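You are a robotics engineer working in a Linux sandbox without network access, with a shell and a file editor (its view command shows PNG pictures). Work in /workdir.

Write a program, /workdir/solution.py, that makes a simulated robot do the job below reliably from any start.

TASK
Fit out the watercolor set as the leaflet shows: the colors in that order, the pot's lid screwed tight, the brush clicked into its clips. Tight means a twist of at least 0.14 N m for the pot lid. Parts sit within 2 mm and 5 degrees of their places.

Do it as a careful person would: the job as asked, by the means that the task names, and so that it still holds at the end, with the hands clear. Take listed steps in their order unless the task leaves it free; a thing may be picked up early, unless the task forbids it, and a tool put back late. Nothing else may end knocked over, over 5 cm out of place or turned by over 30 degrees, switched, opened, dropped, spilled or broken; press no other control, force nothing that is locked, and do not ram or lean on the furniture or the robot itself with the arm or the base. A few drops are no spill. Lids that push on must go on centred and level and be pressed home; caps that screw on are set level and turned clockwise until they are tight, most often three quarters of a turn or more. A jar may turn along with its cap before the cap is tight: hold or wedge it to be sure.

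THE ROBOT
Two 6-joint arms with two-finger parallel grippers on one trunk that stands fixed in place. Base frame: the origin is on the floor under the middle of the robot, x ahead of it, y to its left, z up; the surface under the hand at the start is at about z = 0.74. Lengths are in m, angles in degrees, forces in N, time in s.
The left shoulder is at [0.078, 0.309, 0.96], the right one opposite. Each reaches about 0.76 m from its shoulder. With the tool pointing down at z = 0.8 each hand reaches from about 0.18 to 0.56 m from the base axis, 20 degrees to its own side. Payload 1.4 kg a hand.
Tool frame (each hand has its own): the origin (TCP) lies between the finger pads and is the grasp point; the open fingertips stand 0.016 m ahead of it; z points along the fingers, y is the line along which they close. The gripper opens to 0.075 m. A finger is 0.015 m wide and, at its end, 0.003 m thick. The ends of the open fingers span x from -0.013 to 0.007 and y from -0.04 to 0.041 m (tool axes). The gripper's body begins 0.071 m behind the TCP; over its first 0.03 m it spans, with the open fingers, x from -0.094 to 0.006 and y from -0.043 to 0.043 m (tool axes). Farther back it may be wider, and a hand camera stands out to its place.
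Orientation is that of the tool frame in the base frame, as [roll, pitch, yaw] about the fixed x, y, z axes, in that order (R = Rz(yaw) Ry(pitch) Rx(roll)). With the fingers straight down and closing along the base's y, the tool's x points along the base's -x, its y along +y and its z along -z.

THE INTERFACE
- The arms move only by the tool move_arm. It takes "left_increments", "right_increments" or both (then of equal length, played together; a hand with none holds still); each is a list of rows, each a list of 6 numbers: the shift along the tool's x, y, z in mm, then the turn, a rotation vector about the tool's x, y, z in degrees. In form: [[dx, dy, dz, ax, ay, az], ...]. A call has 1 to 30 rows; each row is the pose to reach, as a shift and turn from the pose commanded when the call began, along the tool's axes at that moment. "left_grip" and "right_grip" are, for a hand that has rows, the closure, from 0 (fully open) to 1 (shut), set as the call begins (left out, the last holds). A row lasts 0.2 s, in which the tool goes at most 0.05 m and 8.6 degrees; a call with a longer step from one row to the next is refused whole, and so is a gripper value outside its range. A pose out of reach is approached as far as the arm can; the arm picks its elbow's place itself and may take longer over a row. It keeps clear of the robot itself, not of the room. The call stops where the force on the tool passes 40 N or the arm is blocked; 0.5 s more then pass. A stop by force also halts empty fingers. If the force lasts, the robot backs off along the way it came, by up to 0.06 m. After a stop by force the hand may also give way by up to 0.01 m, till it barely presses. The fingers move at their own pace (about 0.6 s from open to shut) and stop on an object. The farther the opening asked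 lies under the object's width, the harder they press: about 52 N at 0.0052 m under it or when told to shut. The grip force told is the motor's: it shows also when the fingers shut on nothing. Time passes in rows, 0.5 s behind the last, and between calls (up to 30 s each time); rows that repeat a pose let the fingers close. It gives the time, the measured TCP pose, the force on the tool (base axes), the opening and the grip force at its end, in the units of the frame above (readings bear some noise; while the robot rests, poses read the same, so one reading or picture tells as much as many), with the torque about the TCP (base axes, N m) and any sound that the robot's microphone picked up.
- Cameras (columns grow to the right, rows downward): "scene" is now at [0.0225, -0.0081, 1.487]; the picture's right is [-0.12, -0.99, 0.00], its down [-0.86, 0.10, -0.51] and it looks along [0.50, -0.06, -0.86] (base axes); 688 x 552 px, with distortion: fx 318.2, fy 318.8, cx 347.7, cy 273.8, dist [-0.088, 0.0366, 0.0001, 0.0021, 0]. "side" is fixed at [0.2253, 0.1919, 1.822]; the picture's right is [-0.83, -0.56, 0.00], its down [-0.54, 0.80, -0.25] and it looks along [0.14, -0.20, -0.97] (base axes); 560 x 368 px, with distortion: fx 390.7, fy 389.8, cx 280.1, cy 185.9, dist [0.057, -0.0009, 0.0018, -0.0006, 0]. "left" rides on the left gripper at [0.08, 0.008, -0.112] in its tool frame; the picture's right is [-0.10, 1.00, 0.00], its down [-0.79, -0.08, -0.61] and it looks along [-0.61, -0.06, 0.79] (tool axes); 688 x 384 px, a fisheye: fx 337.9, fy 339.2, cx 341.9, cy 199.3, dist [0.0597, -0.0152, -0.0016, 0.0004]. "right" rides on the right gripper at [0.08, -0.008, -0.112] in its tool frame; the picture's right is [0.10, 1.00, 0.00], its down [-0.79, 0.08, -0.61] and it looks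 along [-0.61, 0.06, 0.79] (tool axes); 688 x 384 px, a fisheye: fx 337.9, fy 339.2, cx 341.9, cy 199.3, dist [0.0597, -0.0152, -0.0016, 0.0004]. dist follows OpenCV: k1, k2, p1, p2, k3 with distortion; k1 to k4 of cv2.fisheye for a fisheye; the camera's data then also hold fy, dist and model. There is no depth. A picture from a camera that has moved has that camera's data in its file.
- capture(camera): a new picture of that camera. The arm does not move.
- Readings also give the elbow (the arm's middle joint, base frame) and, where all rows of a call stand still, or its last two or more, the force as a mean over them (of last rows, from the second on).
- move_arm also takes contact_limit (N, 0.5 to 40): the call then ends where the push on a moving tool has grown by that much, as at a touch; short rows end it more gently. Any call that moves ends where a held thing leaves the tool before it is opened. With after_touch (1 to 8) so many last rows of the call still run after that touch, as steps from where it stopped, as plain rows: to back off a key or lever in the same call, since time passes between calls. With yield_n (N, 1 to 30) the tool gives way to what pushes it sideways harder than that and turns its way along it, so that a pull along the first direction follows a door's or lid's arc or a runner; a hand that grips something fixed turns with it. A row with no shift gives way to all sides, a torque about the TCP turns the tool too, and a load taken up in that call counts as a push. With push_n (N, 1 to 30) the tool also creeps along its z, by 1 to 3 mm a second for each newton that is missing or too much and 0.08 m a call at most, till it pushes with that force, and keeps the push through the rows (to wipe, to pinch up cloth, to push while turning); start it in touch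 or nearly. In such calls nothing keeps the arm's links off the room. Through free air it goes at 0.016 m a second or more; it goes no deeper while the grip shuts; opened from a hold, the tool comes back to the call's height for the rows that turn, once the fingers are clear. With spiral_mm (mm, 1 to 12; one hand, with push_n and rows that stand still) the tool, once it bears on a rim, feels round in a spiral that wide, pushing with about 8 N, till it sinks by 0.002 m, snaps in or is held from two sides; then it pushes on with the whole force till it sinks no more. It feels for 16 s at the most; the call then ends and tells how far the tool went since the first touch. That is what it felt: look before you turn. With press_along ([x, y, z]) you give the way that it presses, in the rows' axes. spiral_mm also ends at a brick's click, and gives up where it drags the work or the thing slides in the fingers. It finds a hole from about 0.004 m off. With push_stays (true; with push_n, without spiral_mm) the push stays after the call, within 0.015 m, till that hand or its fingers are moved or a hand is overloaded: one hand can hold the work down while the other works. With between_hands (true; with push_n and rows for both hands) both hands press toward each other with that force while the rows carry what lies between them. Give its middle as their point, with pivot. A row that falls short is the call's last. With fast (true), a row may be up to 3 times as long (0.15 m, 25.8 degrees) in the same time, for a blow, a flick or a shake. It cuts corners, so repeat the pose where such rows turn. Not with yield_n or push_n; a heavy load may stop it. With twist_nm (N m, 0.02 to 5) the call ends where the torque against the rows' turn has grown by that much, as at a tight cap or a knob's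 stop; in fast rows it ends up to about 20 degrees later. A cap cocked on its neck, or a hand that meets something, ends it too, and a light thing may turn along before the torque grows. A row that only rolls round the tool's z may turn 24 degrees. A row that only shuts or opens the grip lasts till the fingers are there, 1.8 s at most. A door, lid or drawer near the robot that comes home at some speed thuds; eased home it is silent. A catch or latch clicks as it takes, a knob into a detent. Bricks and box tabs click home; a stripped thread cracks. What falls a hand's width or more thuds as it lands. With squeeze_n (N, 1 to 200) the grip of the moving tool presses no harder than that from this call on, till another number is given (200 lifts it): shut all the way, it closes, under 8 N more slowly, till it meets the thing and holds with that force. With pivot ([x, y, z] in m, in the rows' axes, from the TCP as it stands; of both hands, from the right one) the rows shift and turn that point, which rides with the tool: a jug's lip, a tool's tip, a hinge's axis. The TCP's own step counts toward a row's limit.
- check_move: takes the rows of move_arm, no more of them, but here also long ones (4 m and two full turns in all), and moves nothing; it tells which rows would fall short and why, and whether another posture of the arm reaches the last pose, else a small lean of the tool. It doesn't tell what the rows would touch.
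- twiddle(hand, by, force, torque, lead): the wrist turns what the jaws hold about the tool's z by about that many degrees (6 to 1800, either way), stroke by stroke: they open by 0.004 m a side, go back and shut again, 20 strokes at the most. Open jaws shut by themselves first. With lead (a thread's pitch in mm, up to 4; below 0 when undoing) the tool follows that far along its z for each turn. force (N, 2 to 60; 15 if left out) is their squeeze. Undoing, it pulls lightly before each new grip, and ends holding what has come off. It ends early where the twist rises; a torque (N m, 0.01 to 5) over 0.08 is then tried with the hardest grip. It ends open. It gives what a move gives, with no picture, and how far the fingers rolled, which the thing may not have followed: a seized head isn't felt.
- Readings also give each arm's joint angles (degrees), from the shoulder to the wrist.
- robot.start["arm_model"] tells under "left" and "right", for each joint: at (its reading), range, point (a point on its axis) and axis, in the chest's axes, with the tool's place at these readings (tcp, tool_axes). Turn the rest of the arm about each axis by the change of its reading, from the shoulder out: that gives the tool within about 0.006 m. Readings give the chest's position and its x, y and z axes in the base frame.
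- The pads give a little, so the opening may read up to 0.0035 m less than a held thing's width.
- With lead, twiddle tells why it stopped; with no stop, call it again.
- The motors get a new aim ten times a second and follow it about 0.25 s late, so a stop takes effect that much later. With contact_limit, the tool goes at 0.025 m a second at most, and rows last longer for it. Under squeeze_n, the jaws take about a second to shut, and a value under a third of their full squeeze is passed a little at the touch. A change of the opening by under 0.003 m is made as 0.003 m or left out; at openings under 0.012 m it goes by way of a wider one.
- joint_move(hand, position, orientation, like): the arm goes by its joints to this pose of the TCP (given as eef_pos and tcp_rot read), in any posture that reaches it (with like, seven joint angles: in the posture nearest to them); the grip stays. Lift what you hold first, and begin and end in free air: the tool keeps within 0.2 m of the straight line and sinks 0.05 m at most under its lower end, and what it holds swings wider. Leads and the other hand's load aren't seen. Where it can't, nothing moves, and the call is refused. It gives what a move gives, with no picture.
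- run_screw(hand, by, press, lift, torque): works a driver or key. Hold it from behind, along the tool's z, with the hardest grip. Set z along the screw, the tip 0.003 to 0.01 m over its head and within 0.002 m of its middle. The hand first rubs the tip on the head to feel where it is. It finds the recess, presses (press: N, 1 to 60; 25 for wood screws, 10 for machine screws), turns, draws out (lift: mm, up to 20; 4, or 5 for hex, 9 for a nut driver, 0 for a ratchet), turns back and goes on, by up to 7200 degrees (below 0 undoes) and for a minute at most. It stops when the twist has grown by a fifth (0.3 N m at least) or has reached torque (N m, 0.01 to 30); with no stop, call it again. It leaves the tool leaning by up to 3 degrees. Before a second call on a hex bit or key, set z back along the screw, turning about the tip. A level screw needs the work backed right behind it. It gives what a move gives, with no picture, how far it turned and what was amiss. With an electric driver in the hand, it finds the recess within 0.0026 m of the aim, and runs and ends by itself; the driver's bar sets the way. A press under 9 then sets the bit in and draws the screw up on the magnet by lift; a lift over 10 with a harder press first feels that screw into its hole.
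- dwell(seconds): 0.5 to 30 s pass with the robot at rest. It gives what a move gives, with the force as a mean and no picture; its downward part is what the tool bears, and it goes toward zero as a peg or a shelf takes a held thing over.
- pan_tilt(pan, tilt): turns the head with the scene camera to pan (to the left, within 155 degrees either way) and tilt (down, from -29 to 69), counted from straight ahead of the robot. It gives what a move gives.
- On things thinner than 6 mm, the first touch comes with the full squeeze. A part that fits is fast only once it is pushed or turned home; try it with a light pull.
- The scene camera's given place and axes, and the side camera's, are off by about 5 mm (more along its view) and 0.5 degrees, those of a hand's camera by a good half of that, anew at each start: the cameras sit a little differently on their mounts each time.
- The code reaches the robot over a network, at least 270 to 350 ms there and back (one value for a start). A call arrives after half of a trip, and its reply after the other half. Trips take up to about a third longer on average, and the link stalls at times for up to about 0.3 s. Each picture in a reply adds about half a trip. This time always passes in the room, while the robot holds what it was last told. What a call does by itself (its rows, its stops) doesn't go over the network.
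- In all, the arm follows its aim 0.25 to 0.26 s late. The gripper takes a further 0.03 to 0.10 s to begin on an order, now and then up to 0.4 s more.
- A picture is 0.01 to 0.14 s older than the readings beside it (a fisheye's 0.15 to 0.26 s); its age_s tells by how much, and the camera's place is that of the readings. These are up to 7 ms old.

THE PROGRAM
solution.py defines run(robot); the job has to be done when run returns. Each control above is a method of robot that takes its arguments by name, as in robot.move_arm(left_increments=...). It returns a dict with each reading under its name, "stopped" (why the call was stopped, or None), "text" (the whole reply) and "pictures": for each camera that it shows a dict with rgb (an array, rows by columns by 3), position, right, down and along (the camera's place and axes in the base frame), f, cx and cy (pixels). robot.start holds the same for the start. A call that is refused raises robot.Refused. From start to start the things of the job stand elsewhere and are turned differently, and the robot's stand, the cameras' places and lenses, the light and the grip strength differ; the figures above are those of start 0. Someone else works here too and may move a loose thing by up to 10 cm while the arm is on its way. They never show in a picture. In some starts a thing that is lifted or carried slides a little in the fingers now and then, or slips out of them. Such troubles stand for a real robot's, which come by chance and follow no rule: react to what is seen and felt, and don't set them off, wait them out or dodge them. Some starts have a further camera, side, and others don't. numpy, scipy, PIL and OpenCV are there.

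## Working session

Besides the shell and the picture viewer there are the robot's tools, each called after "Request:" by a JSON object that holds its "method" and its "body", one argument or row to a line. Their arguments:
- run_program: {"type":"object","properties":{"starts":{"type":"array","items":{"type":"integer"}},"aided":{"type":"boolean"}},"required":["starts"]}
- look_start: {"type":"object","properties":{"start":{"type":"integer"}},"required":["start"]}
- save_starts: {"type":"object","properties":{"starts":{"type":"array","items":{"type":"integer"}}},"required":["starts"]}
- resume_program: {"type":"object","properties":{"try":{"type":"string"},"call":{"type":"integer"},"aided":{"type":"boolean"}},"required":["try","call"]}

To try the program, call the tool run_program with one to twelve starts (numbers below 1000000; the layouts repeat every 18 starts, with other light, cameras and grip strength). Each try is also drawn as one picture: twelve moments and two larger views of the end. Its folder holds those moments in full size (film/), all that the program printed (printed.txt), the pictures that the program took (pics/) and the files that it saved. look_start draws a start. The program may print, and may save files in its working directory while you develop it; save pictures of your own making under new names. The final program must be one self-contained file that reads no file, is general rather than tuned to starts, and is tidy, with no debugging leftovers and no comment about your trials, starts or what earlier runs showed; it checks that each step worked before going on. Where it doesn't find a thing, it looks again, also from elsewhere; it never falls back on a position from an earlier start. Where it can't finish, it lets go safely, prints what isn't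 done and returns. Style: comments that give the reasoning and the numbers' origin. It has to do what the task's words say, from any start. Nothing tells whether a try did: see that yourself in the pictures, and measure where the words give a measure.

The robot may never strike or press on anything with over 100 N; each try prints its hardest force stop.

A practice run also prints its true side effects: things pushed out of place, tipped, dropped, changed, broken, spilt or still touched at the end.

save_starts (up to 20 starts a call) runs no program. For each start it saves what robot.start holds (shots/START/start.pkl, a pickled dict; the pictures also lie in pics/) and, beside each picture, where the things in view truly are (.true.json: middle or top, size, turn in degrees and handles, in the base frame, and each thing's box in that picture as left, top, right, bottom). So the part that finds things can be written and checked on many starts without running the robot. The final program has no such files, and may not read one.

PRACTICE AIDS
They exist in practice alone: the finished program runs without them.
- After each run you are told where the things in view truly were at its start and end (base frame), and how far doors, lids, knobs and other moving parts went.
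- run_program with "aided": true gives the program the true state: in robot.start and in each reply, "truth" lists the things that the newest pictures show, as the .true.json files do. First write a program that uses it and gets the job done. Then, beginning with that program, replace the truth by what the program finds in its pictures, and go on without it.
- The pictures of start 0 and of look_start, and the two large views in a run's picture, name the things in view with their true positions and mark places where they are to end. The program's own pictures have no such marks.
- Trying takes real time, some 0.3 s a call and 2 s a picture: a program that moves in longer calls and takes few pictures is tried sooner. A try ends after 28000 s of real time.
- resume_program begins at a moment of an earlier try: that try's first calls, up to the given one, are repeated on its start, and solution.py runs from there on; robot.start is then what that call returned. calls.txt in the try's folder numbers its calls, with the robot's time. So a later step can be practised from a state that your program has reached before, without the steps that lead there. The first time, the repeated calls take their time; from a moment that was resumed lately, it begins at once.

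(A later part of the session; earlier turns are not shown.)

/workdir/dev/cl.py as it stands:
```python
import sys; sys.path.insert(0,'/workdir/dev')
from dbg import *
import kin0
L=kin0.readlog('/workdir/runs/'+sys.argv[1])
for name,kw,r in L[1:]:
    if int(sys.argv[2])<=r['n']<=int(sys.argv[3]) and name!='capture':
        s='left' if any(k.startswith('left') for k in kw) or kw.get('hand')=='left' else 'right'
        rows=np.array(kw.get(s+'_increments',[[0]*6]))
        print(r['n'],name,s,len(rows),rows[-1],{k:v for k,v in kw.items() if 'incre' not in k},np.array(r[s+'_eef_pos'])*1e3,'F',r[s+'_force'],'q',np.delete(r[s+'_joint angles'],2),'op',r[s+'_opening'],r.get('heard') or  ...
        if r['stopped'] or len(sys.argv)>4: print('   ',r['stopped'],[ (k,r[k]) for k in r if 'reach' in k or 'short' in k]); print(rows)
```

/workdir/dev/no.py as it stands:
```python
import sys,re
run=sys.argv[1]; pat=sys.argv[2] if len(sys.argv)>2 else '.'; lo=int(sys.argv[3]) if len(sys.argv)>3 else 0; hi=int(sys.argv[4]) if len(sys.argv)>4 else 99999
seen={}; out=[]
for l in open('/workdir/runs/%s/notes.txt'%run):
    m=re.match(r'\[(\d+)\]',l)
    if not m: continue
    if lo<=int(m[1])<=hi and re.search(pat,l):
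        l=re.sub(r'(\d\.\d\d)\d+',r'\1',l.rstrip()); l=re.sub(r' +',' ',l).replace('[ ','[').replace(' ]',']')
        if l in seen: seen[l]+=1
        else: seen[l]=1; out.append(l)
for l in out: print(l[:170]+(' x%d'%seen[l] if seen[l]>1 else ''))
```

```bash
cd /workdir && cat src/p7b_plan.py; python dev/no.py 028_start55 . 180 260 | cut -c1-200 | head -80
```

```text
# ----------------------------------------------------------------------------
# Choosing the arm, the grasp and the way
# ----------------------------------------------------------------------------

def approach(hand):
    """The way in which a hand comes to a part: from above, square to the line on which it closes."""
    return unit(UP - hand[..., :3, 1] * hand[..., 2, 1, None])


def effort(arm, hands, opening, terrain, give=0.0):
    """How awkward each of many poses of the hand is, with these fingers; infinite if it can't be had.
    The fingertips may dip into the terrain by `give`."""
    cost = np.full(len(hands), np.inf)
    able = np.flatnonzero((hands[:, 2, 2] < -0.45) & (np.abs(hands[:, 2, 1]) < 0.65))
    room = np.min([arm.kin.room(arm.joints_for(shifts(approach(hands[able]) * height) @ hands[able]))
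                   for height in (0, 0.04)], 0)
    able, room = able[room > 2], room[room > 2]
    hands = hands[able]
    tips, body = hand_points(opening, arm.side)
    lifted = raised(hands, give)
    free = (terrain.clearance(lifted, tips, 2 * MM) > 0.5 * MM) & (terrain.clearance(hands, body, 4 * MM) > 3 * MM)
    free &= clear_of_robot(hands, body) > 0.01
    cramped = (terrain.clearance(lifted, tips, 6 * MM) < 0.5 * MM) + 2.0 * (terrain.clearance(hands, body, 14 * MM) < 10 * MM)
    # The camera sees the fingertips' surroundings best from steeply above.
    grazing = angle_between(hands[:, :3, :3] @ (arm.lens[:3, 3] - (0, 0, 0.012)), UP)
    awkward = ((np.maximum(grazing - 30, 0) / 30) ** 2 + (angle_between(hands[:, :3, 2], -UP) / 45) ** 2
               + (hands[:, 2, 1] / 0.3) ** 2 + (np.maximum(15 - room, 0) / 8) ** 2 + cramped)
    cost[able[free]] = awkward[free]
    return cost


def efforts(arms, part, grasps, poses, terrain, placing):
    """The effort for each arm, grasp, pose of the part and symmetry. On the block the fingertips come
    within 2 mm of the rims, which is less than a part's height is known to."""
    looks = (poses[:, None] @ part.symmetries).reshape(-1, 4, 4)
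    give = 2 * MM if placing else 4 * MM * (terrain.under(apply(poses[0], part.middle), 0) > TABLE + 0.012)
    costs = [[effort(arm, looks @ grasp.hand, grasp.loose if placing else grasp.wide, terrain, give)
              for grasp in grasps] for arm in arms]
    return np.reshape(costs, (len(arms), len(grasps), len(poses), -1))


class Transfer:
    """An arm takes a part, which lies at `start` as the grasp sees it, and sets it down at `end`.
    `last` tells whether that is the goal; `held` is the part's pose in the hand's frame."""

    def __init__(self, part, arm, grasp, start, end, last, cost):
        self.part, self.arm, self.grasp, self.start, self.end = part, arm, grasp, start, end
        self.last, self.cost = last, cost
        self.held = inv(grasp.hand)


def first_transfer(arms, part, grasps, stops, goal, terrain, fitting=0):
    """The first transfer on the cheapest way from where the part lies to the goal, with up to three of
    the stops on the way for a new grasp. None if there is no way. Fitting a part in wants an easy
    posture most, taking it less, and setting it down on the table least. `fitting` is what the way into
    the goal costs for each arm, grasp and symmetry."""
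    starts, ends = np.concatenate([part.T[None], stops]), np.concatenate([stops, goal[None]])
    taking = 0.6 * efforts(arms, part, grasps, starts, terrain, False)
    placing = efforts(arms, part, grasps, ends, terrain, True)
    placing[:, :, -1] = np.maximum(placing[:, :, -1], fitting)
    placing += np.reshape([grasp.cost for grasp in grasps], (-1, 1, 1))
    placing[:, :, :-1] *= 0.3
    # Each setback shuffles the costs more, so that what has failed isn't tried over and over.
    chance = np.random.default_rng(part.setbacks)
    for costs in (taking[:, :, :1], placing[:, :, -1:]):
        costs += part.setbacks * chance.random((len(arms), len(grasps), 1, 1))
    to_go = np.r_[np.full(len(stops), np.inf), 0]
    for _ in range(3):
        onward = (placing.min(-1) + to_go).min(-1)
        to_go[:-1] = 2.5 + (taking[:, :, 1:].min(-1) + onward[..., None]).min((0, 1))
    total = taking[:, :, :1].min(-1) + placing.min(-1) + to_go
    a, g, k = np.unravel_index(total.argmin(), total.shape)
    if np.isinf(total.min()):
        return None
    return Transfer(part, arms[a], grasps[g], part.T @ part.symmetries[taking[a, g, 0].argmin()],
                    ends[k] @ part.symmetries[placing[a, g, k].argmin()], k == len(stops), total.min())


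def footprint(part):
    """Points that fill the part's bounding box, about 8 mm apart."""
    low, high = part.corners.min(0), part.corners.max(0)
    return grid(*[np.linspace(a, b, int((b - a) / (8 * MM)) + 2) for a, b in zip(low, high)])


def free_places(part, ways, terrain, top, count):
    """Up to count poses in which the part lies in one of the ways on a flat, free spot of the table or
    of a board, 15 mm from anything else and from any edge. Those near the table's middle go first."""
    ways = ways @ shift(-part.middle)
    ways = shifts(-apply(ways, part.corners)[..., 2].min(1)[:, None] * UP) @ ways
    spots = grid(np.arange(0.24, 0.62, 0.025), np.arange(-0.35, 0.36, 0.025), [0])
    poses = (shifts(spots)[:, None] @ ways).reshape(-1, 4, 4)
    points = apply(poses, footprint(part))
    high = terrain.under(points, 15 * MM).max(1)
    low = -Terrain(-terrain.heights * top).under(points, 15 * MM).max(1)
    poses = (shifts(high[:, None] * UP) @ poses)[(high - low < MM) & (high < TABLE + 0.01)]
    far = np.linalg.norm(poses[:, :2, 3] - (0.38, 0), axis=1) + np.random.default_rng(0).uniform(0, 0.3, len(poses))
    return poses[np.argsort(far)[:count]]


PULL_SLACK = 0.025      # a drawn part falls this far short: the joints give and the fingertips slip


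def pulling(arm, arms, part, terrain, top):
    """How an arm can draw a part that lies too far off, with the shut fingertips on its top: the cost,
    the hand's pose and the pull. None if it can't bring it nearer to either arm."""
    corners = apply(part.T, part.corners)
    # A long part is drawn by its nearer end.
    spots = apply(part.T, part.middle + np.outer((-1, 1), np.maximum(np.ptp(part.corners, axis=0) / 2 - 0.028, 0)))
    spot = np.r_[min(spots, key=lambda p: np.linalg.norm(p - arm.kin.foot))[:2], corners[:, 2].max()]
    yaw, pitch, roll = grid(heading(spot - arm.kin.foot) + np.arange(-30, 31, 10), np.arange(20, 69, 3), np.arange(-105, 106, 15)).T
    hands = hand_pose((0, 0, 0), yaw, pitch, roll)
    tips, body = hand_points(0, arm.side)
    placed = apply(hands, tips)
    hands[:, :3, 3] = spot - placed[np.arange(len(hands)), placed[..., 2].argmin(1)]
    hands = hands[(arm.kin.room(arm.joints_for(hands)) > 0) & (terrain.clearance(hands, body, 4 * MM) > 4 * MM)]

    def remoteness(point):
        """Within 0.6 m of an arm's foot there are grasps enough."""
        return max(min(np.linalg.norm((point - other.kin.foot)[:2]) for other in arms), 0.6)

    edge = Terrain(np.where(top, terrain.heights, 1))
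    best = None
    for way, length in grid(np.arange(0, 360, 7.5), (0.02, 0.035, 0.05, 0.07, 0.1, 0.14, 0.18, 0.23)) if len(hands) else []:
        along = rz(way)[:3, 0]
        gain = remoteness(part.centre) - remoteness(part.centre + length * along)
        cost, steps = 0.12 * length - gain, shifts(np.linspace(0.15, 1, 7)[:, None] * length * along)
        if gain < 6 * MM or best is not None and cost >= best[0]:
            continue
        if edge.under(apply(steps @ part.T, footprint(part)), 2 * MM).max() > corners[:, 2].min() + 4 * MM:
            continue
        steps = shifts(np.linspace(0, 1, 6)[:, None] * (length + PULL_SLACK) * along)
        room = np.minimum(arm.kin.room(arm.joints_for(hands)), arm.kin.room(arm.joints_for(steps[-1] @ hands)))
        clear = np.min([terrain.clearance(step @ hands, body, 4 * MM) for step in steps], 0)
        ease = np.minimum(room, (clear - 4 * MM) / MM)
        if ease.max() > 0:
            best = cost, hands[ease.argmax()], steps[-1, :3, 3]
    return best
[181] inspect purple cake merit 0.70 0.65 [-1.9 -1.7 -2.3 -0.1 -0. -0.] foot 741.9
[181] drag right [-62.5 -108.3 0.] [13. 71.8 53.7 6.3 94.1 82.1]
[182] settle [-1.6 0.6 0.3]
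[184] pulled [-68.5 -100.9 -17.8] [5.2, 1.9, -0.9]
[189] inspect purple cake merit 0.00 0.00 [1.4 -11.2 -8.8 -114.1 -0. -0.] foot 740.5
[189] TROUBLE the purple cake isn't where it was
[198] locate purple cake 0.64 [714. -96.1 749.1]
[203] inspect purple cake merit 0.69 0.65 [-2.4 -1.9 -2.4 -0.1 -0. -0.] foot 742.4
[203] drag right [-62.5 -108.3 0.] [13.2 72.2 52.9 6.8 94.1 82.1]
[204] settle [-3.4 -0.8 -5.9]
[205] settle [-1.5 1.3 -3.]
[207] pulled [-68.7 -101.3 -19.] [5.5, 2.5, 0.1]
[212] inspect purple cake merit 0.00 0.01 [13.3 -2.1 2.8 -119.2 -0. -0.] foot 729.1
[212] TROUBLE the purple cake isn't where it was
[220] locate purple cake 0.69 [710.7 -96.5 751.2]
[224] inspect purple cake merit 0.71 0.67 [-1.2 -1. -2.2 -0. -0. 0.] foot 742.9
[224] drag right [-62.5 -108.3 0.] [13.1 71.4 54.5 6. 94. 82.]
[225] settle [-0.5 -0.5 -5.]
[226] settle [-2. 1. 0.8]
[228] right stopped: stopped in row 5 (right hand): the force on the tool passed its limit at 40 N (the readings are from after the stop); the commanded pose is now the m
[228] TROUBLE the arm was stopped
[235] inspect purple cake merit 0.74 0.73 [2.1 0.7 0.1 -0.2 -0. 0.] foot 740.8
[235] drag right [-62.5 -108.3 0.] [16.1 71. 55.3 7.2 74.5 -86.9]
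[236] settle [-0.7 0.4 -1.4]
[238] pulled [-67.8 -96.4 -15.4] [7.3, 3.5, -0.9]
[243] inspect purple cake merit 0.06 0.08 [-14.4 3.7 5.7 126.2 -126.2 2.4] foot 749.6
[243] TROUBLE the purple cake isn't where it was
[252] locate purple cake None None x3
```

```bash
cd /workdir && python dev/no.py 028_start55 "purple|drag|pulled|settle|TROUBLE" 100 260 | cut -c1-200 | head -60; cat dev/ov.py | head -40; ls runs/028_start55 | head -50
```

```text
[102] settle [3.7 2.2 7.3]
[103] settle [-0.3 -0. 1.8]
[104] settle [1.9 0.6 1.3]
[120] MARK purple cake real 427 clock 290.1
[120] PLAN purple cake right w 19 lean 49 49 cost 10.5 last
[124] inspect purple cake merit 0.01 0.28 [-0.8 2.5 16.7 0. 0. 15.5] foot 756.7
[124] TROUBLE the purple cake isn't where it was
[133] locate purple cake 0.82 [716.1 -86.5 740.]
[137] inspect purple cake merit 0.81 0.72 [0.3 1.6 -0.7 -0. 0. -1.] foot 739.3
[137] drag right [-63.1 -152.4 0.] [14.4 76.5 44.8 12.4 64.6 -80.4]
[138] settle [0.5 -0.5 1.]
[140] pulled [-65.5 -139.1 -12.3] [7.0, 1.9, -0.6]
[145] inspect purple cake merit 0.14 0.14 [-0. -2.6 20.9 89.5 -11.3 -11.3] foot 752.9
[145] TROUBLE the purple cake isn't where it was
[154] locate purple cake 0.65 [713.2 -99.7 750.4]
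[158] inspect purple cake merit 0.69 0.66 [-1.4 -2.5 -2.3 -0.3 -0. -0.] foot 742.3
[158] drag right [-62.5 -108.3 0.] [12.9 71.5 54.4 6. 94.1 82.1]
[159] settle [-1.1 0.9 0.3]
[161] pulled [-66.8 -97.7 -16.2] [8.4, 2.6, -2.6]
[166] inspect purple cake merit 0.00 0.08 [-22.7 3.3 -7.4 108.9 108.9 -31.7] foot 759.4
[166] TROUBLE the purple cake isn't where it was
[176] locate purple cake 0.65 [713.2 -98.6 749.6]
[181] inspect purple cake merit 0.70 0.65 [-1.9 -1.7 -2.3 -0.1 -0. -0.] foot 741.9
[181] drag right [-62.5 -108.3 0.] [13. 71.8 53.7 6.3 94.1 82.1]
[182] settle [-1.6 0.6 0.3]
[184] pulled [-68.5 -100.9 -17.8] [5.2, 1.9, -0.9]
[189] inspect purple cake merit 0.00 0.00 [1.4 -11.2 -8.8 -114.1 -0. -0.] foot 740.5
[189] TROUBLE the purple cake isn't where it was
[198] locate purple cake 0.64 [714. -96.1 749.1]
[203] inspect purple cake merit 0.69 0.65 [-2.4 -1.9 -2.4 -0.1 -0. -0.] foot 742.4
[203] drag right [-62.5 -108.3 0.] [13.2 72.2 52.9 6.8 94.1 82.1]
[204] settle [-3.4 -0.8 -5.9]
[205] settle [-1.5 1.3 -3.]
[207] pulled [-68.7 -101.3 -19.] [5.5, 2.5, 0.1]
[212] inspect purple cake merit 0.00 0.01 [13.3 -2.1 2.8 -119.2 -0. -0.] foot 729.1
[212] TROUBLE the purple cake isn't where it was
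[220] locate purple cake 0.69 [710.7 -96.5 751.2]
[224] inspect purple cake merit 0.71 0.67 [-1.2 -1. -2.2 -0. -0. 0.] foot 742.9
[224] drag right [-62.5 -108.3 0.] [13.1 71.4 54.5 6. 94. 82.]
[225] settle [-0.5 -0.5 -5.]
[226] settle [-2. 1. 0.8]
[228] TROUBLE the arm was stopped
[235] inspect purple cake merit 0.74 0.73 [2.1 0.7 0.1 -0.2 -0. 0.] foot 740.8
[235] drag right [-62.5 -108.3 0.] [16.1 71. 55.3 7.2 74.5 -86.9]
[236] settle [-0.7 0.4 -1.4]
[238] pulled [-67.8 -96.4 -15.4] [7.3, 3.5, -0.9]
[243] inspect purple cake merit 0.06 0.08 [-14.4 3.7 5.7 126.2 -126.2 2.4] foot 749.6
[243] TROUBLE the purple cake isn't where it was
[252] locate purple cake None None x3
import sys,cv2,glob,numpy as np
sys.path.insert(0,'/workdir/dev')
from dbg import *
# ov.py run cols scale [x0,y0,x1,y1 (in picture px) | full] n...
d=glob.glob('/workdir/runs/'+sys.argv[1]+'*')[0]; cols=int(sys.argv[2]); sc=float(sys.argv[3]); crop=None; ims=[]; bare=False
for n in sys.argv[4:]:
    if ',' in n: crop=list(map(int,n.split(','))); continue
    if n=='full': crop=None; continue
    if n=='bare': bare=True; continue
    if '_start' in n: d=glob.glob('/workdir/runs/'+n)[0]; continue
    for f in sorted(glob.glob(d+'/raw/%04d_*'%int(n))):
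        p,items,_=load(f); im=draw(p,[] if bare else items,sc)[:,:,::-1].copy()
        if crop: im=im[int(crop[1]*sc):int(crop[3]*sc),int(crop[0]*sc):int(crop[2]*sc)].copy()
        cv2.putText(im,f.split('/')[-1][:-4],(4,18),0,.6,(0,0,255),2); ims.append(im)
H=max(i.shape[0] for i in ims);W=max(i.shape[1] for i in ims)
ims=[cv2.copyMakeBorder(i,0,H-i.shape[0],0,W-i.shape[1],0) for i in ims]
while len(ims)%cols: ims.append(ims[0]*0)
cv2.imwrite('/workdir/tmp/a.png',np.vstack([np.hstack(ims[i:i+cols]) for i in range(0,len(ims),cols)]))
calls.txt
ck_0079.pkl
ck_0120.pkl
film
film.png
keep_0079_pictures.pkl
log.pkl
notes.txt
pics
printed.txt
raw
solution.py
```

```bash
cd /workdir && python dev/no.py 028_start66 "pink|drag|pulled|settle|TROUBLE" 100 260 | cut -c1-200 | head -60; cat dev/tz.py
```

```text
[107] MARK pink cake real 477 clock 265.6
[112] inspect pink cake merit 0.83 0.77 [1.7 1.7 1.4 -0. 0. -0.2] foot 741.4
[112] drag left [-63.1 152.4 0.] [18.9 71.2 54.3 8.3 102.8 73.8]
[113] settle [1.1 0.1 1.5]
[115] pulled [-70. 142.3 -16.8] [2.3, -0.6, 1.5]
[120] inspect pink cake merit 0.00 0.07 [-2.9 12.3 1.9 -23.5 -178.5 0.] foot 743.3
[120] TROUBLE the pink cake isn't where it was
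[129] locate pink cake 0.76 [708.3 74.4 741.5]
[134] inspect pink cake merit 0.82 0.76 [-0.3 0.9 0.1 -0. -0. 0.6] foot 741.6
[134] drag left [-63.1 152.4 0.] [18.9 70.9 54.8 8. 102.9 73.9]
[135] settle [-2.6 0.6 -1.9]
[137] TROUBLE the arm was stopped
[144] inspect pink cake merit 0.72 0.61 [2.8 -0.6 -0.4 -0. 0. -0.5] foot 741.2
[144] drag left [-53.1 198. 0.] [20. 70.6 56. 3. 81.9 -50.7]
[145] settle [-2.4 -0.4 -4.2]
[146] settle [2.4 -1.3 5.5]
[147] settle [-0.8 0.2 -0.5]
[149] pulled [-57.3 179.7 -15.7] [3.6, -2.0, -1.2]
[154] inspect pink cake merit 0.01 0.19 [-0.5 18.6 -7.7 0. -0. -28.7] foot 733.4
[154] TROUBLE the pink cake isn't where it was
[163] locate pink cake None None x3
[196] locate pink cake 0.77 [708.4 71.5 740.1]
[203] inspect pink cake merit 0.80 0.66 [1.4 -0.6 -0.8 0. 0. -0.1] foot 739.3
[203] drag left [-63.1 152.4 0.] [18.3 71.5 54.1 11. 101.7 89.]
[204] settle [3.7 -2.4 7.]
[205] settle [-1.5 1.6 -4.2]
[206] settle [3. 0.1 6.8]
[207] settle [-1.7 1.3 -3.5]
[209] TROUBLE the arm was stopped
[215] inspect pink cake merit 0.27 0.21 [7.4 0.6 0.8 49. 80. -49.] foot 738.3
[215] TROUBLE the pink cake isn't where it was
[223] locate pink cake 0.61 [706.7 82.8 750.8]
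[227] inspect pink cake merit 0.71 0.60 [0.8 -0.6 0.1 0.3 -0. 0.] foot 740.4
[227] drag left [-62.5 108.3 0.] [16.9 68.4 59.1 3.7 72.9 -58.8]
[228] settle [-0.7 0.8 -2.2]
[230] pulled [-70. 100. -19.3] [5.1, -1.7, 0.1]
[235] inspect pink cake merit 0.19 0.26 [-17.2 0.2 -10.2 14.6 -89.1 -14.6] foot 760.1
[235] TROUBLE the pink cake isn't where it was
[244] locate pink cake 0.59 [707.4 76.6 751.9]
[249] inspect pink cake merit 0.67 0.62 [2.1 -2.4 0.5 -0.1 -0. 0.] foot 740.2
[249] drag left [-62.5 108.3 0.] [17. 68.1 62. -1.9 71.9 -58.2]
[250] settle [2.2 -1.6 6.5]
[251] settle [-0. 0.5 -3.5]
[252] settle [0.5 1.3 -2.]
[254] pulled [-71.7 100.5 -19.8] [1.1, -2.3, 1.8]
[259] inspect pink cake merit 0.06 0.31 [-10.3 -4.2 -8.7 -9.4 -0. 0.] foot 750.5
[259] TROUBLE the pink cake isn't where it was
import sys; sys.path.insert(0,'/workdir/dev')
import kin0,numpy as np
L=kin0.readlog('/workdir/runs/'+sys.argv[1]); last=None
for name,kw,r in L[1:]:
    if int(sys.argv[2])<=r['n']<=int(sys.argv[3]) and name=='capture' and r.get('truth'):
        b=[t for t in r['truth'] if 'block' in t['name']]
        if not b: continue
        s=' '.join('%s(%d,%d,%d|%d)'%(t['name'][-4:],*np.round(np.array(t['centre'])*1e3),t['tilt']) for t in r['truth'] if any(k in t['name'] for k in sys.argv[4].split(',')) and 'board' not in t['name'] and np.hypot(*(np.array(t['centre'])-b[0]['centre'])[:2])<float(sys.argv[5] if len(sys.argv)>5 else .13))
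        if s!=last: print(r['n'],s)
        last=s
```

```bash
cd /workdir && python dev/ov.py 028_start55 3 0.9 122 124 135 137 143 145 156 158 166 && python dev/cl.py 028_start55 137 141 | cut -c1-250
```

```text
138 move_arm right 9 [ 8.8 10.8 11.   0.6 -0.1 -0.2] {} [718.7 -99.2 776.6] F [-4.5, -1.6, 1.9] q [ 14.2  75.9  45.1  12.5  64.3 -80.5] op 0.0 
139 move_arm right 9 [12.2 39.6  4.4 -4.5  1.8  3.1] {} [ 718.3 -100.   770.5] F [5.3, 2.0, 3.0] q [ 14.2  75.9  47.2   9.8  64.3 -80.5] op 0.0 
140 move_arm right 14 [  94.8   50.2 -114.3    0.7   -0.1    0.1] {} [ 651.9 -238.7  759.2] F [7.0, 1.9, -0.6] q [ -0.1  58.6  84.   -1.8  53.9 -93.4] op 0.0 
141 move_arm right 9 [-26.7 -44.2 -20.4   3.1  -0.5  -3.3] {} [ 649.  -239.5  782.6] F [0.9, -0.2, -1.6] q [  0.   54.8  84.6   2.1  54.8 -93.4] op 0.0 
```

View /workdir/tmp/a.png

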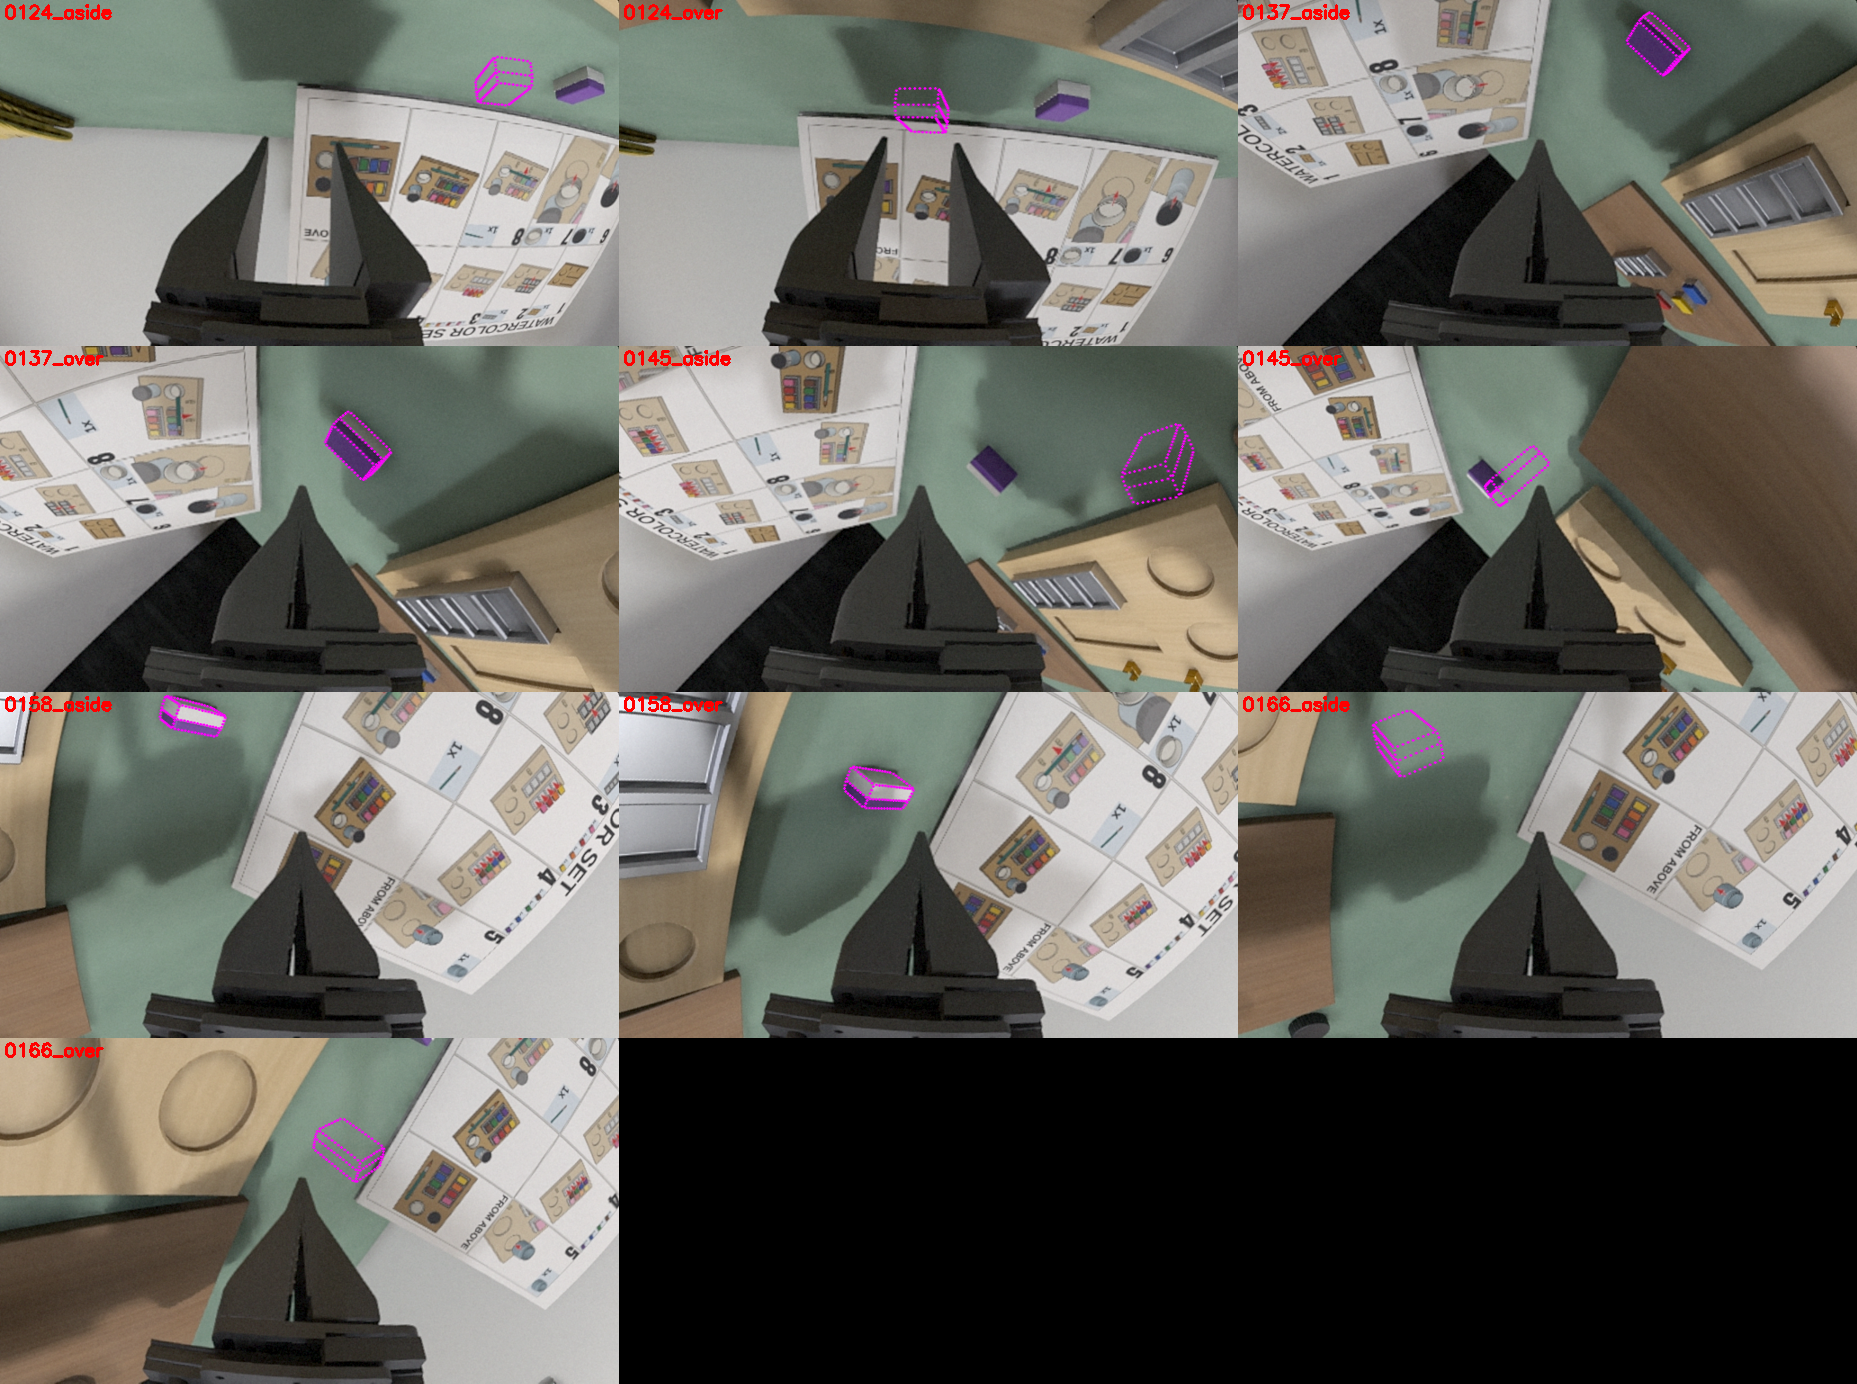

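```bash
cd /workdir && cat src/p3b_grasps.py src/p5_kin.py src/p7_terrain.py
```

```text
class Grasp:
    """A way to hold a part: the hand's pose in the part's frame, the width between the pads, how far
    down the part they reach, how far the fingers open to each side to take it and to let go (all mm),
    and how much less it is liked than the best."""

    def __init__(self, hand, width, bite, slack, cost):
        self.hand, self.width, self.bite, self.cost = hand, width * MM, bite * MM, cost
        self.wide, self.loose = (width + 2 * np.array(slack)) * MM


def pinches(top, face, width, bite, slack=(7, 4), cost=0.0):
    """Grasps that close along the y of the frame `face` and reach bite under the point top of the part
    (mm), with the hand leaning about that y by any angle at which it clears a flat table."""
    x, z = grid(np.arange(-30, 7.1, 0.5), np.arange(-16, 15.9, 0.45)).T
    pad = np.c_[x, 0 * x, z][x >= np.interp(-z, -FINGER[:, 0], FINGER[:, 1])]
    grasps = []
    for lean in (-30, -20, -10, 0, 8, 16, 24, 30, 36, 41, 45, 49, 52):
        R = ry(-lean) @ DOWN
        points = apply(R, pad)
        lowest = points[:, 2].min()
        middle = points[points[:, 2] < lowest + min(bite, 10), 0].mean()
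        hand = shift(np.array(top) * MM) @ face @ shift(-middle * MM, 0, (-bite - lowest) * MM) @ R
        grasps.append(Grasp(hand, width, bite, slack, cost))
    return grasps


def by_flank_or_foot(height):
    """Grasps for a pot that has fallen over."""
    flanks = [pinches((19 * side, 0, height), ry(90 * side), 38, 26, cost=1) for side in (-1, 1)]
    return flanks[0] + flanks[1] + pinches((0, 0, 0), ry(180), 38, 26, cost=2)


# The bites leave the fingertips about 2 mm over the rim of the hollow that the part goes into.
# Cakes in a rack are 6 mm apart, so fingers that go between them bite less and hardly open.
CAKE_GRASPS = (pinches((0, 0, 14), rz(0), 30, 7.5) + pinches((0, 0, 14), rz(90), 19, 6.5, (7, 1), 2.5)
               + pinches((0, 0, 14), rz(90), 19, 6.5, (2, 1), 4)
               + [grasp for top, face, width in (((9.5, 0, 7), ry(90), 30), ((-9.5, 0, 7), ry(-90), 30),
                                                 ((0, 15, 7), rz(90) @ ry(90), 19), ((0, -15, 7), rz(90) @ ry(-90), 19),
                                                 ((0, 0, 0), ry(180), 30))
                  for grasp in pinches(top, face, width, 11, cost=4)])
# A rack is taken across its width, or from inside its end cells.
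RACK_GRASPS = ([grasp for x in (0, -20, 20, -40, 40) for grasp in pinches((x, 0, 13), rz(0), 38, 6.5, cost=abs(x) / 15)]
               + pinches((0, 0, 13), rz(90), 53.4, 4.8, (6, 3), 3))
POT_GRASPS = pinches((0, 0, 46), rz(0), 38, 26, (9, 4)) + by_flank_or_foot(25)
LID_GRASPS = pinches((0, 0, 13), rz(0), 43, 10)
TURNING_GRASPS = pinches((0, 0, 13), rz(0), 43, 12, (9, 9))
JAR_TOP_GRASPS = pinches((0, 0, LID_DOWN + 13), rz(0), 43, 13)
JAR_GRASPS = JAR_TOP_GRASPS + by_flank_or_foot(18)
# The wrists can't bend far enough for the hands to face each other, so for tightening the lid's hand leans.
JAR_LEANING_GRASPS = [grasp for grasp in JAR_TOP_GRASPS if angle_between(grasp.hand[:3, 2], -UP) > 29]
DISH_GRASPS = pinches((0, 0, 19), rz(0), 48, 11)
# The brush is taken between its rests, which is also between the clips.
BRUSH_GRASPS = [grasp for side in (-1, 1) for grasp in pinches((5 * side, 0, 5), ry(90 * side), 10, 8.5)]
# ----------------------------------------------------------------------------
# Kinematics: a turning base, three parallel hinges, a wrist yaw and a roll
# ----------------------------------------------------------------------------

class Kinematics:
    """The arm as its motors reckon it. Angles are radians; arrays of poses or angles are fine."""

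    MIDDLE = rad([0, 0, 90, 0, 90, 0])      # upper arm upright, forearm and tool straight ahead

    def __init__(self, model, chest):
        moving = [0, 1, 3, 4, 5, 6]         # the third joint of the readings is a dummy
        at = rad(np.array(model["at"])[moving])
        # Toward the stretched elbow (14 degrees) the joints' friction alone reads as the 40 N that stop
        # a move. So the elbow's end is put at 32 degrees, which costs 6 mm of reach.
        low, high = np.array(model["range"])[moving].T
        self.low = rad(np.maximum(low, [-95, -60, 32, -88, 12, -118]))
        self.high = rad(np.minimum(high, [95, 118, 168, 88, 168, 118]))
        points, axes = np.array(model["point"])[moving] + chest, unit(np.array(model["axis"])[moving])
        # Carry the joints to the middle posture, where the links' measures can be read off.
        T = np.eye(4)
        for i in range(6):
            point, axis = points[i].copy(), axes[i].copy()
            points[i], axes[i] = apply(T, point), T[:3, :3] @ axis
            T = T @ about(point, from_twist(np.r_[0, 0, 0, axis * (self.MIDDLE[i] - at[i])]))
        tcp = apply(T, np.array(model["tcp"]) + chest)
        self.sign = np.sign([axes[0, 2], axes[1, 1], axes[2, 1], axes[3, 1], axes[4, 2], axes[5, 0]])
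        self.foot = np.array([points[0, 0], points[1:5, 1].mean(), points[1, 2]])
        self.shoulder = points[1, 0] - points[0, 0]
        self.upper = points[2, 2] - points[1, 2]
        self.fore = (points[3] - points[2]) * [1, 0, 1]
        self.wrist = points[4, 0] - points[3, 0]
        self.tool = shift(tcp[0] - points[4, 0], 0, tcp[2] - points[5, 2]) @ ry(90)

    def frames(self, q):
        """The frames of the six joints, then of the tool."""
        a = np.moveaxis((np.asarray(q) - self.MIDDLE) * self.sign, -1, 0)
        links = (self.foot, (self.shoulder, 0, 0), (0, 0, self.upper), self.fore, (self.wrist, 0, 0), (0, 0, 0))
        T, out = np.eye(4), []
        for link, axis, angle in zip(links, (2, 1, 1, 1, 2, 0), a):
            T = T @ shift(link) @ turn(axis, angle)
            out.append(T)
        return out + [T @ self.tool]

    def forward(self, q):
        return self.frames(q)[-1]

    def jacobian(self, q):
        F = self.frames(q)
        axes = np.array([T[:3, axis] for T, axis in zip(F, (2, 1, 1, 1, 2, 0))]) * self.sign[:, None]
        levers = F[-1][:3, 3] - np.array([T[:3, 3] for T in F[:6]])
        return np.vstack([np.cross(axes, levers).T, axes.T])

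    def inverse(self, T):
        """Joint angles with the elbow up; NaN where the pose is out of reach."""
        W = T @ inv(self.tool)
        w = W[..., :3, 3] - self.foot
        base = np.arctan2(w[..., 1], w[..., 0])
        R = turn(2, -base) @ W
        pitch = np.arctan2(-R[..., 2, 0], R[..., 0, 0])
        yaw = np.arcsin(np.clip(R[..., 1, 0], -1, 1))
        R = turn(2, -yaw) @ turn(1, -pitch) @ R
        roll = np.arctan2(R[..., 2, 1], R[..., 1, 1])
        x = np.hypot(w[..., 0], w[..., 1]) - self.shoulder - self.wrist * np.cos(pitch)
        z = w[..., 2] + self.wrist * np.sin(pitch)
        fore, crank = np.linalg.norm(self.fore), np.arctan2(self.fore[0], self.fore[2])
        cosine = (x * x + z * z - self.upper ** 2 - fore ** 2) / (2 * self.upper * fore)
        bend = np.arccos(np.where(np.abs(cosine) <= 1, cosine, np.nan))
        lift = np.arctan2(x, z) - np.arctan2(fore * np.sin(bend), self.upper + fore * np.cos(bend))
        elbow = bend - crank
        return np.stack([base, lift, elbow, pitch - lift - elbow, yaw, roll], -1) * self.sign + self.MIDDLE

    def room(self, q):
        """Degrees to the nearest end of a joint."""
        return np.nan_to_num(np.degrees(np.minimum(q - self.low, self.high - q).min(-1)), nan=-99.0)
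# ----------------------------------------------------------------------------
# What is in the way
# ----------------------------------------------------------------------------

TALLEST = 0.06      # the pot on a board, and 6 mm to spare


def hand_points(opening, side):
    """Points on the fingertips, and points on the rest of the gripper and its camera."""
    tips, body = [], []
    for z in (15.85, 13, 10, 6, 2, -3, -9, -16, -25, -37, -50, -62):
        back, thickness = (np.interp(-z, -FINGER[:, 0], FINGER[:, k]) for k in (1, 2))
        half = opening / MM / 2 + np.array([0, thickness])
        across = np.linspace(back, 7, 5 if z > -20 else 7)
        (tips if z > -20 else body).append(grid(across, np.r_[half, -half], [z]))
    body.append(grid(np.linspace(-94, 6, 7), np.linspace(-56, 56, 8), [-71, -101]))
    body.append(grid([-80, -44, -8], [-36, 0, 36], [-135, -170]))
    body.append(np.array([88, 8 * side, -122]) + apply(ry(-37.7), grid(*[[-14, 0, 14]] * 3)))
    body.append(grid([20, 40, 60], [0], [-125]))
    return np.vstack(tips) * MM, np.vstack(body) * MM


class Terrain:
    """The height of whatever stands on each spot of the table."""

    CELL = 2 * MM
    XS, YS = np.arange(0.0, 1.0, CELL), np.arange(-0.8, 0.8, CELL)

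    def __init__(self, heights=None):
        self.heights = np.full((len(self.XS), len(self.YS)), TABLE, np.float32) if heights is None else heights.copy()
        self.grown = {}

    def cells(self, points):
        return (points[..., :2] - (self.XS[0], self.YS[0])) / self.CELL

    def add(self, T, solids):
        for solid in solids:
            corners = apply(T, solid.corners)
            mask = np.zeros(self.heights.shape, np.uint8)
            cv2.fillConvexPoly(mask, cv2.convexHull(np.round(self.cells(corners)[:, ::-1] * 8).astype(np.int32)), 1, shift=3)
            self.heights[mask > 0] = np.maximum(self.heights[mask > 0], corners[:, 2].max())
        self.grown = {}
        return self

    def grown_by(self, margin):
        """The greatest height within margin of each cell."""
        size = 2 * int(round(margin / self.CELL)) + 1
        if size not in self.grown:
            self.grown[size] = cv2.dilate(self.heights, cv2.getStructuringElement(cv2.MORPH_ELLIPSE, (size, size)))
        return self.grown[size]

    def under(self, points, margin):
        i, j = np.moveaxis(np.round(self.cells(np.nan_to_num(points))).astype(int), -1, 0)
        return self.grown_by(margin)[np.clip(i, 0, len(self.XS) - 1), np.clip(j, 0, len(self.YS) - 1)]

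    def clearance(self, poses, points, margin):
        """How high the points, carried by each pose, stay over everything within margin."""
        placed = apply(poses, points)
        return (placed[..., 2] - self.under(placed, margin)).min(-1)


def furnishings(picture):
    """The leaflet, the wall and the shirts: large patches in the head's picture that are neither green
    nor wood. Seen from above and the front, each such patch covers the thing's foot."""
    terrain = Terrain()
    spots = grid(Terrain.XS, Terrain.YS, [TABLE])
    plan = tones(sample(picture.smooth, picture.project(spots))).reshape(len(Terrain.XS), -1, 3)
    plan = plan - np.median(plan[plan[..., 0] < np.percentile(plan[..., 0], 10)], 0)
    yellow = (plan[..., 0] > 0.15) & (plan[..., 1] > 0.5)
    green = opened(plan[..., 0] < 0.07, 0.03)
    _, patches, stats, _ = cv2.connectedComponentsWithStats(green * (plan[..., 2] > -0.9))
    large = np.isin(patches, 1 + np.flatnonzero(stats[1:, cv2.CC_STAT_AREA] > 0.1 * stats[1:, cv2.CC_STAT_AREA].max()))
    top = cv2.fillConvexPoly(np.zeros_like(green), cv2.convexHull(cv2.findNonZero(large.astype(np.uint8))), 1)
    pale = (plan[..., 0] > 0.08) & (plan[..., 1] < 0.02) & (Terrain.XS[:, None] > 0.55) & (top > 0)
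    for mask, width, height in ((yellow, 0.06, 0.07), (pale, 0.13, 0.35)):
        thick = cv2.morphologyEx(mask.astype(np.uint8), cv2.MORPH_OPEN, np.ones((3, 3), np.uint8))
        outlines, _ = cv2.findContours(thick, cv2.RETR_EXTERNAL, cv2.CHAIN_APPROX_SIMPLE)
        filled = cv2.drawContours(np.zeros_like(thick), outlines, -1, 1, -1)
        filled = cv2.morphologyEx(filled, cv2.MORPH_CLOSE, np.ones((9, 9), np.uint8))
        # A rack that lies before the leaflet is as pale, but much narrower.
        large = Terrain(np.float32(opened(filled, width))).grown_by(width / 8) * opened(filled, 0.06)
        terrain.heights[large > 0] = TABLE + height
    return terrain


def clear_of_robot(poses, points):
    """How far the points stay from the robot's own platform, mast and shoulders."""
    x, y, z = np.moveaxis(apply(poses, points), -1, 0)
    return np.min([np.maximum(x - 0.17, z - 0.86), np.hypot(x, y) - 0.09, np.hypot(x - 0.06, np.abs(y) - 0.3) - 0.07], 0).min(-1)


def rise(arm, T, height):
    """Joint angles that lift the hand from T by a height, or by as much of it as the arm can.
    Where it is at the end of a joint, it draws in toward its foot or away from it as it rises."""
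    inward = unit((arm.kin.foot - T[:3, 3]) * (1, 1, 0))
    share = np.linspace(0, 1, 5)[:, None]
    for part, draw in grid((1, 0.6, 0.3), (0, 0.3, -0.3, 0.7, -0.7)):
        q = arm.joints_for(shifts(part * height * (share * UP + draw * share ** 2 * inward)) @ T)
        if arm.kin.room(q).min() > min(0, arm.kin.room(q[0]) - 1):
            return q
    return q[:1]


def route(arm, goal, terrain, load=None, height=15 * MM):
    """A path of joint angles from where the arm is to a pose, lifted as far as it takes to keep
    the hand and its load that height over everything on the way."""
    if arm.kin.room(arm.joints_for(goal)) < -4:
        raise Trouble("that is out of the %s arm's reach" % arm.name)
    points = np.vstack([*hand_points(arm.opening, arm.side), *([] if load is None else [load])])
    ends = np.array([arm.hand, goal])
    allowed = np.minimum(terrain.clearance(ends, points, 8 * MM) - MM, height)
    share, best = np.linspace(0, 1, 41)[:, None], (-np.inf, None)
    # Where lifting the ends isn't enough, the shoulder leans back in between.
    for lean, lift in grid((0, 8, 18), (0, 0.015, 0.03, 0.045, 0.06, 0.08, 0.11, 0.15)):
        up, down = (rise(arm, T, max(ends[:, 2, 3].min() + lift - T[2, 3], 0)) for T in ends)
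        up[0] = arm.q
        across = up[-1] + share * (down[-1] - up[-1]) - np.sin(np.pi * share) * rad([0, lean, 0, 0, 0, 0])
        poses = arm.hand_at(across)
        placed = apply(poses, points)
        # Close to either end the hand may be as low as it is there.
        away = np.array([np.linalg.norm(placed - placed[end], axis=-1).max(-1) for end in (0, -1)])
        needed = np.minimum(height, (allowed[:, None] + np.maximum(away - 4 * MM, 0)).min(0))
        short = max((needed - terrain.clearance(poses, points, 8 * MM)).max(), 0)
        # Things may have been moved since they were seen, so a long way leads over the tallest of them.
        far = np.linalg.norm((poses[:, None] - ends)[..., :2, 3], axis=-1).min(1) > 0.05
        low = max(TABLE + TALLEST - placed[far, :, 2].min(initial=1), 0)
        if short < 0.7 * height and clear_of_robot(poses, points).min() > -0.01 and arm.kin.room(across).min() > -7:
            best = max(best, (-short - 0.05 * low, np.vstack([up[1:], across[4:-1:4], down[::-1]])), key=lambda way: way[0])
        if best[0] == 0:
            break
    if best[1] is None:
        raise Trouble("the %s arm has no way there" % arm.name)
    return best[1]
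```

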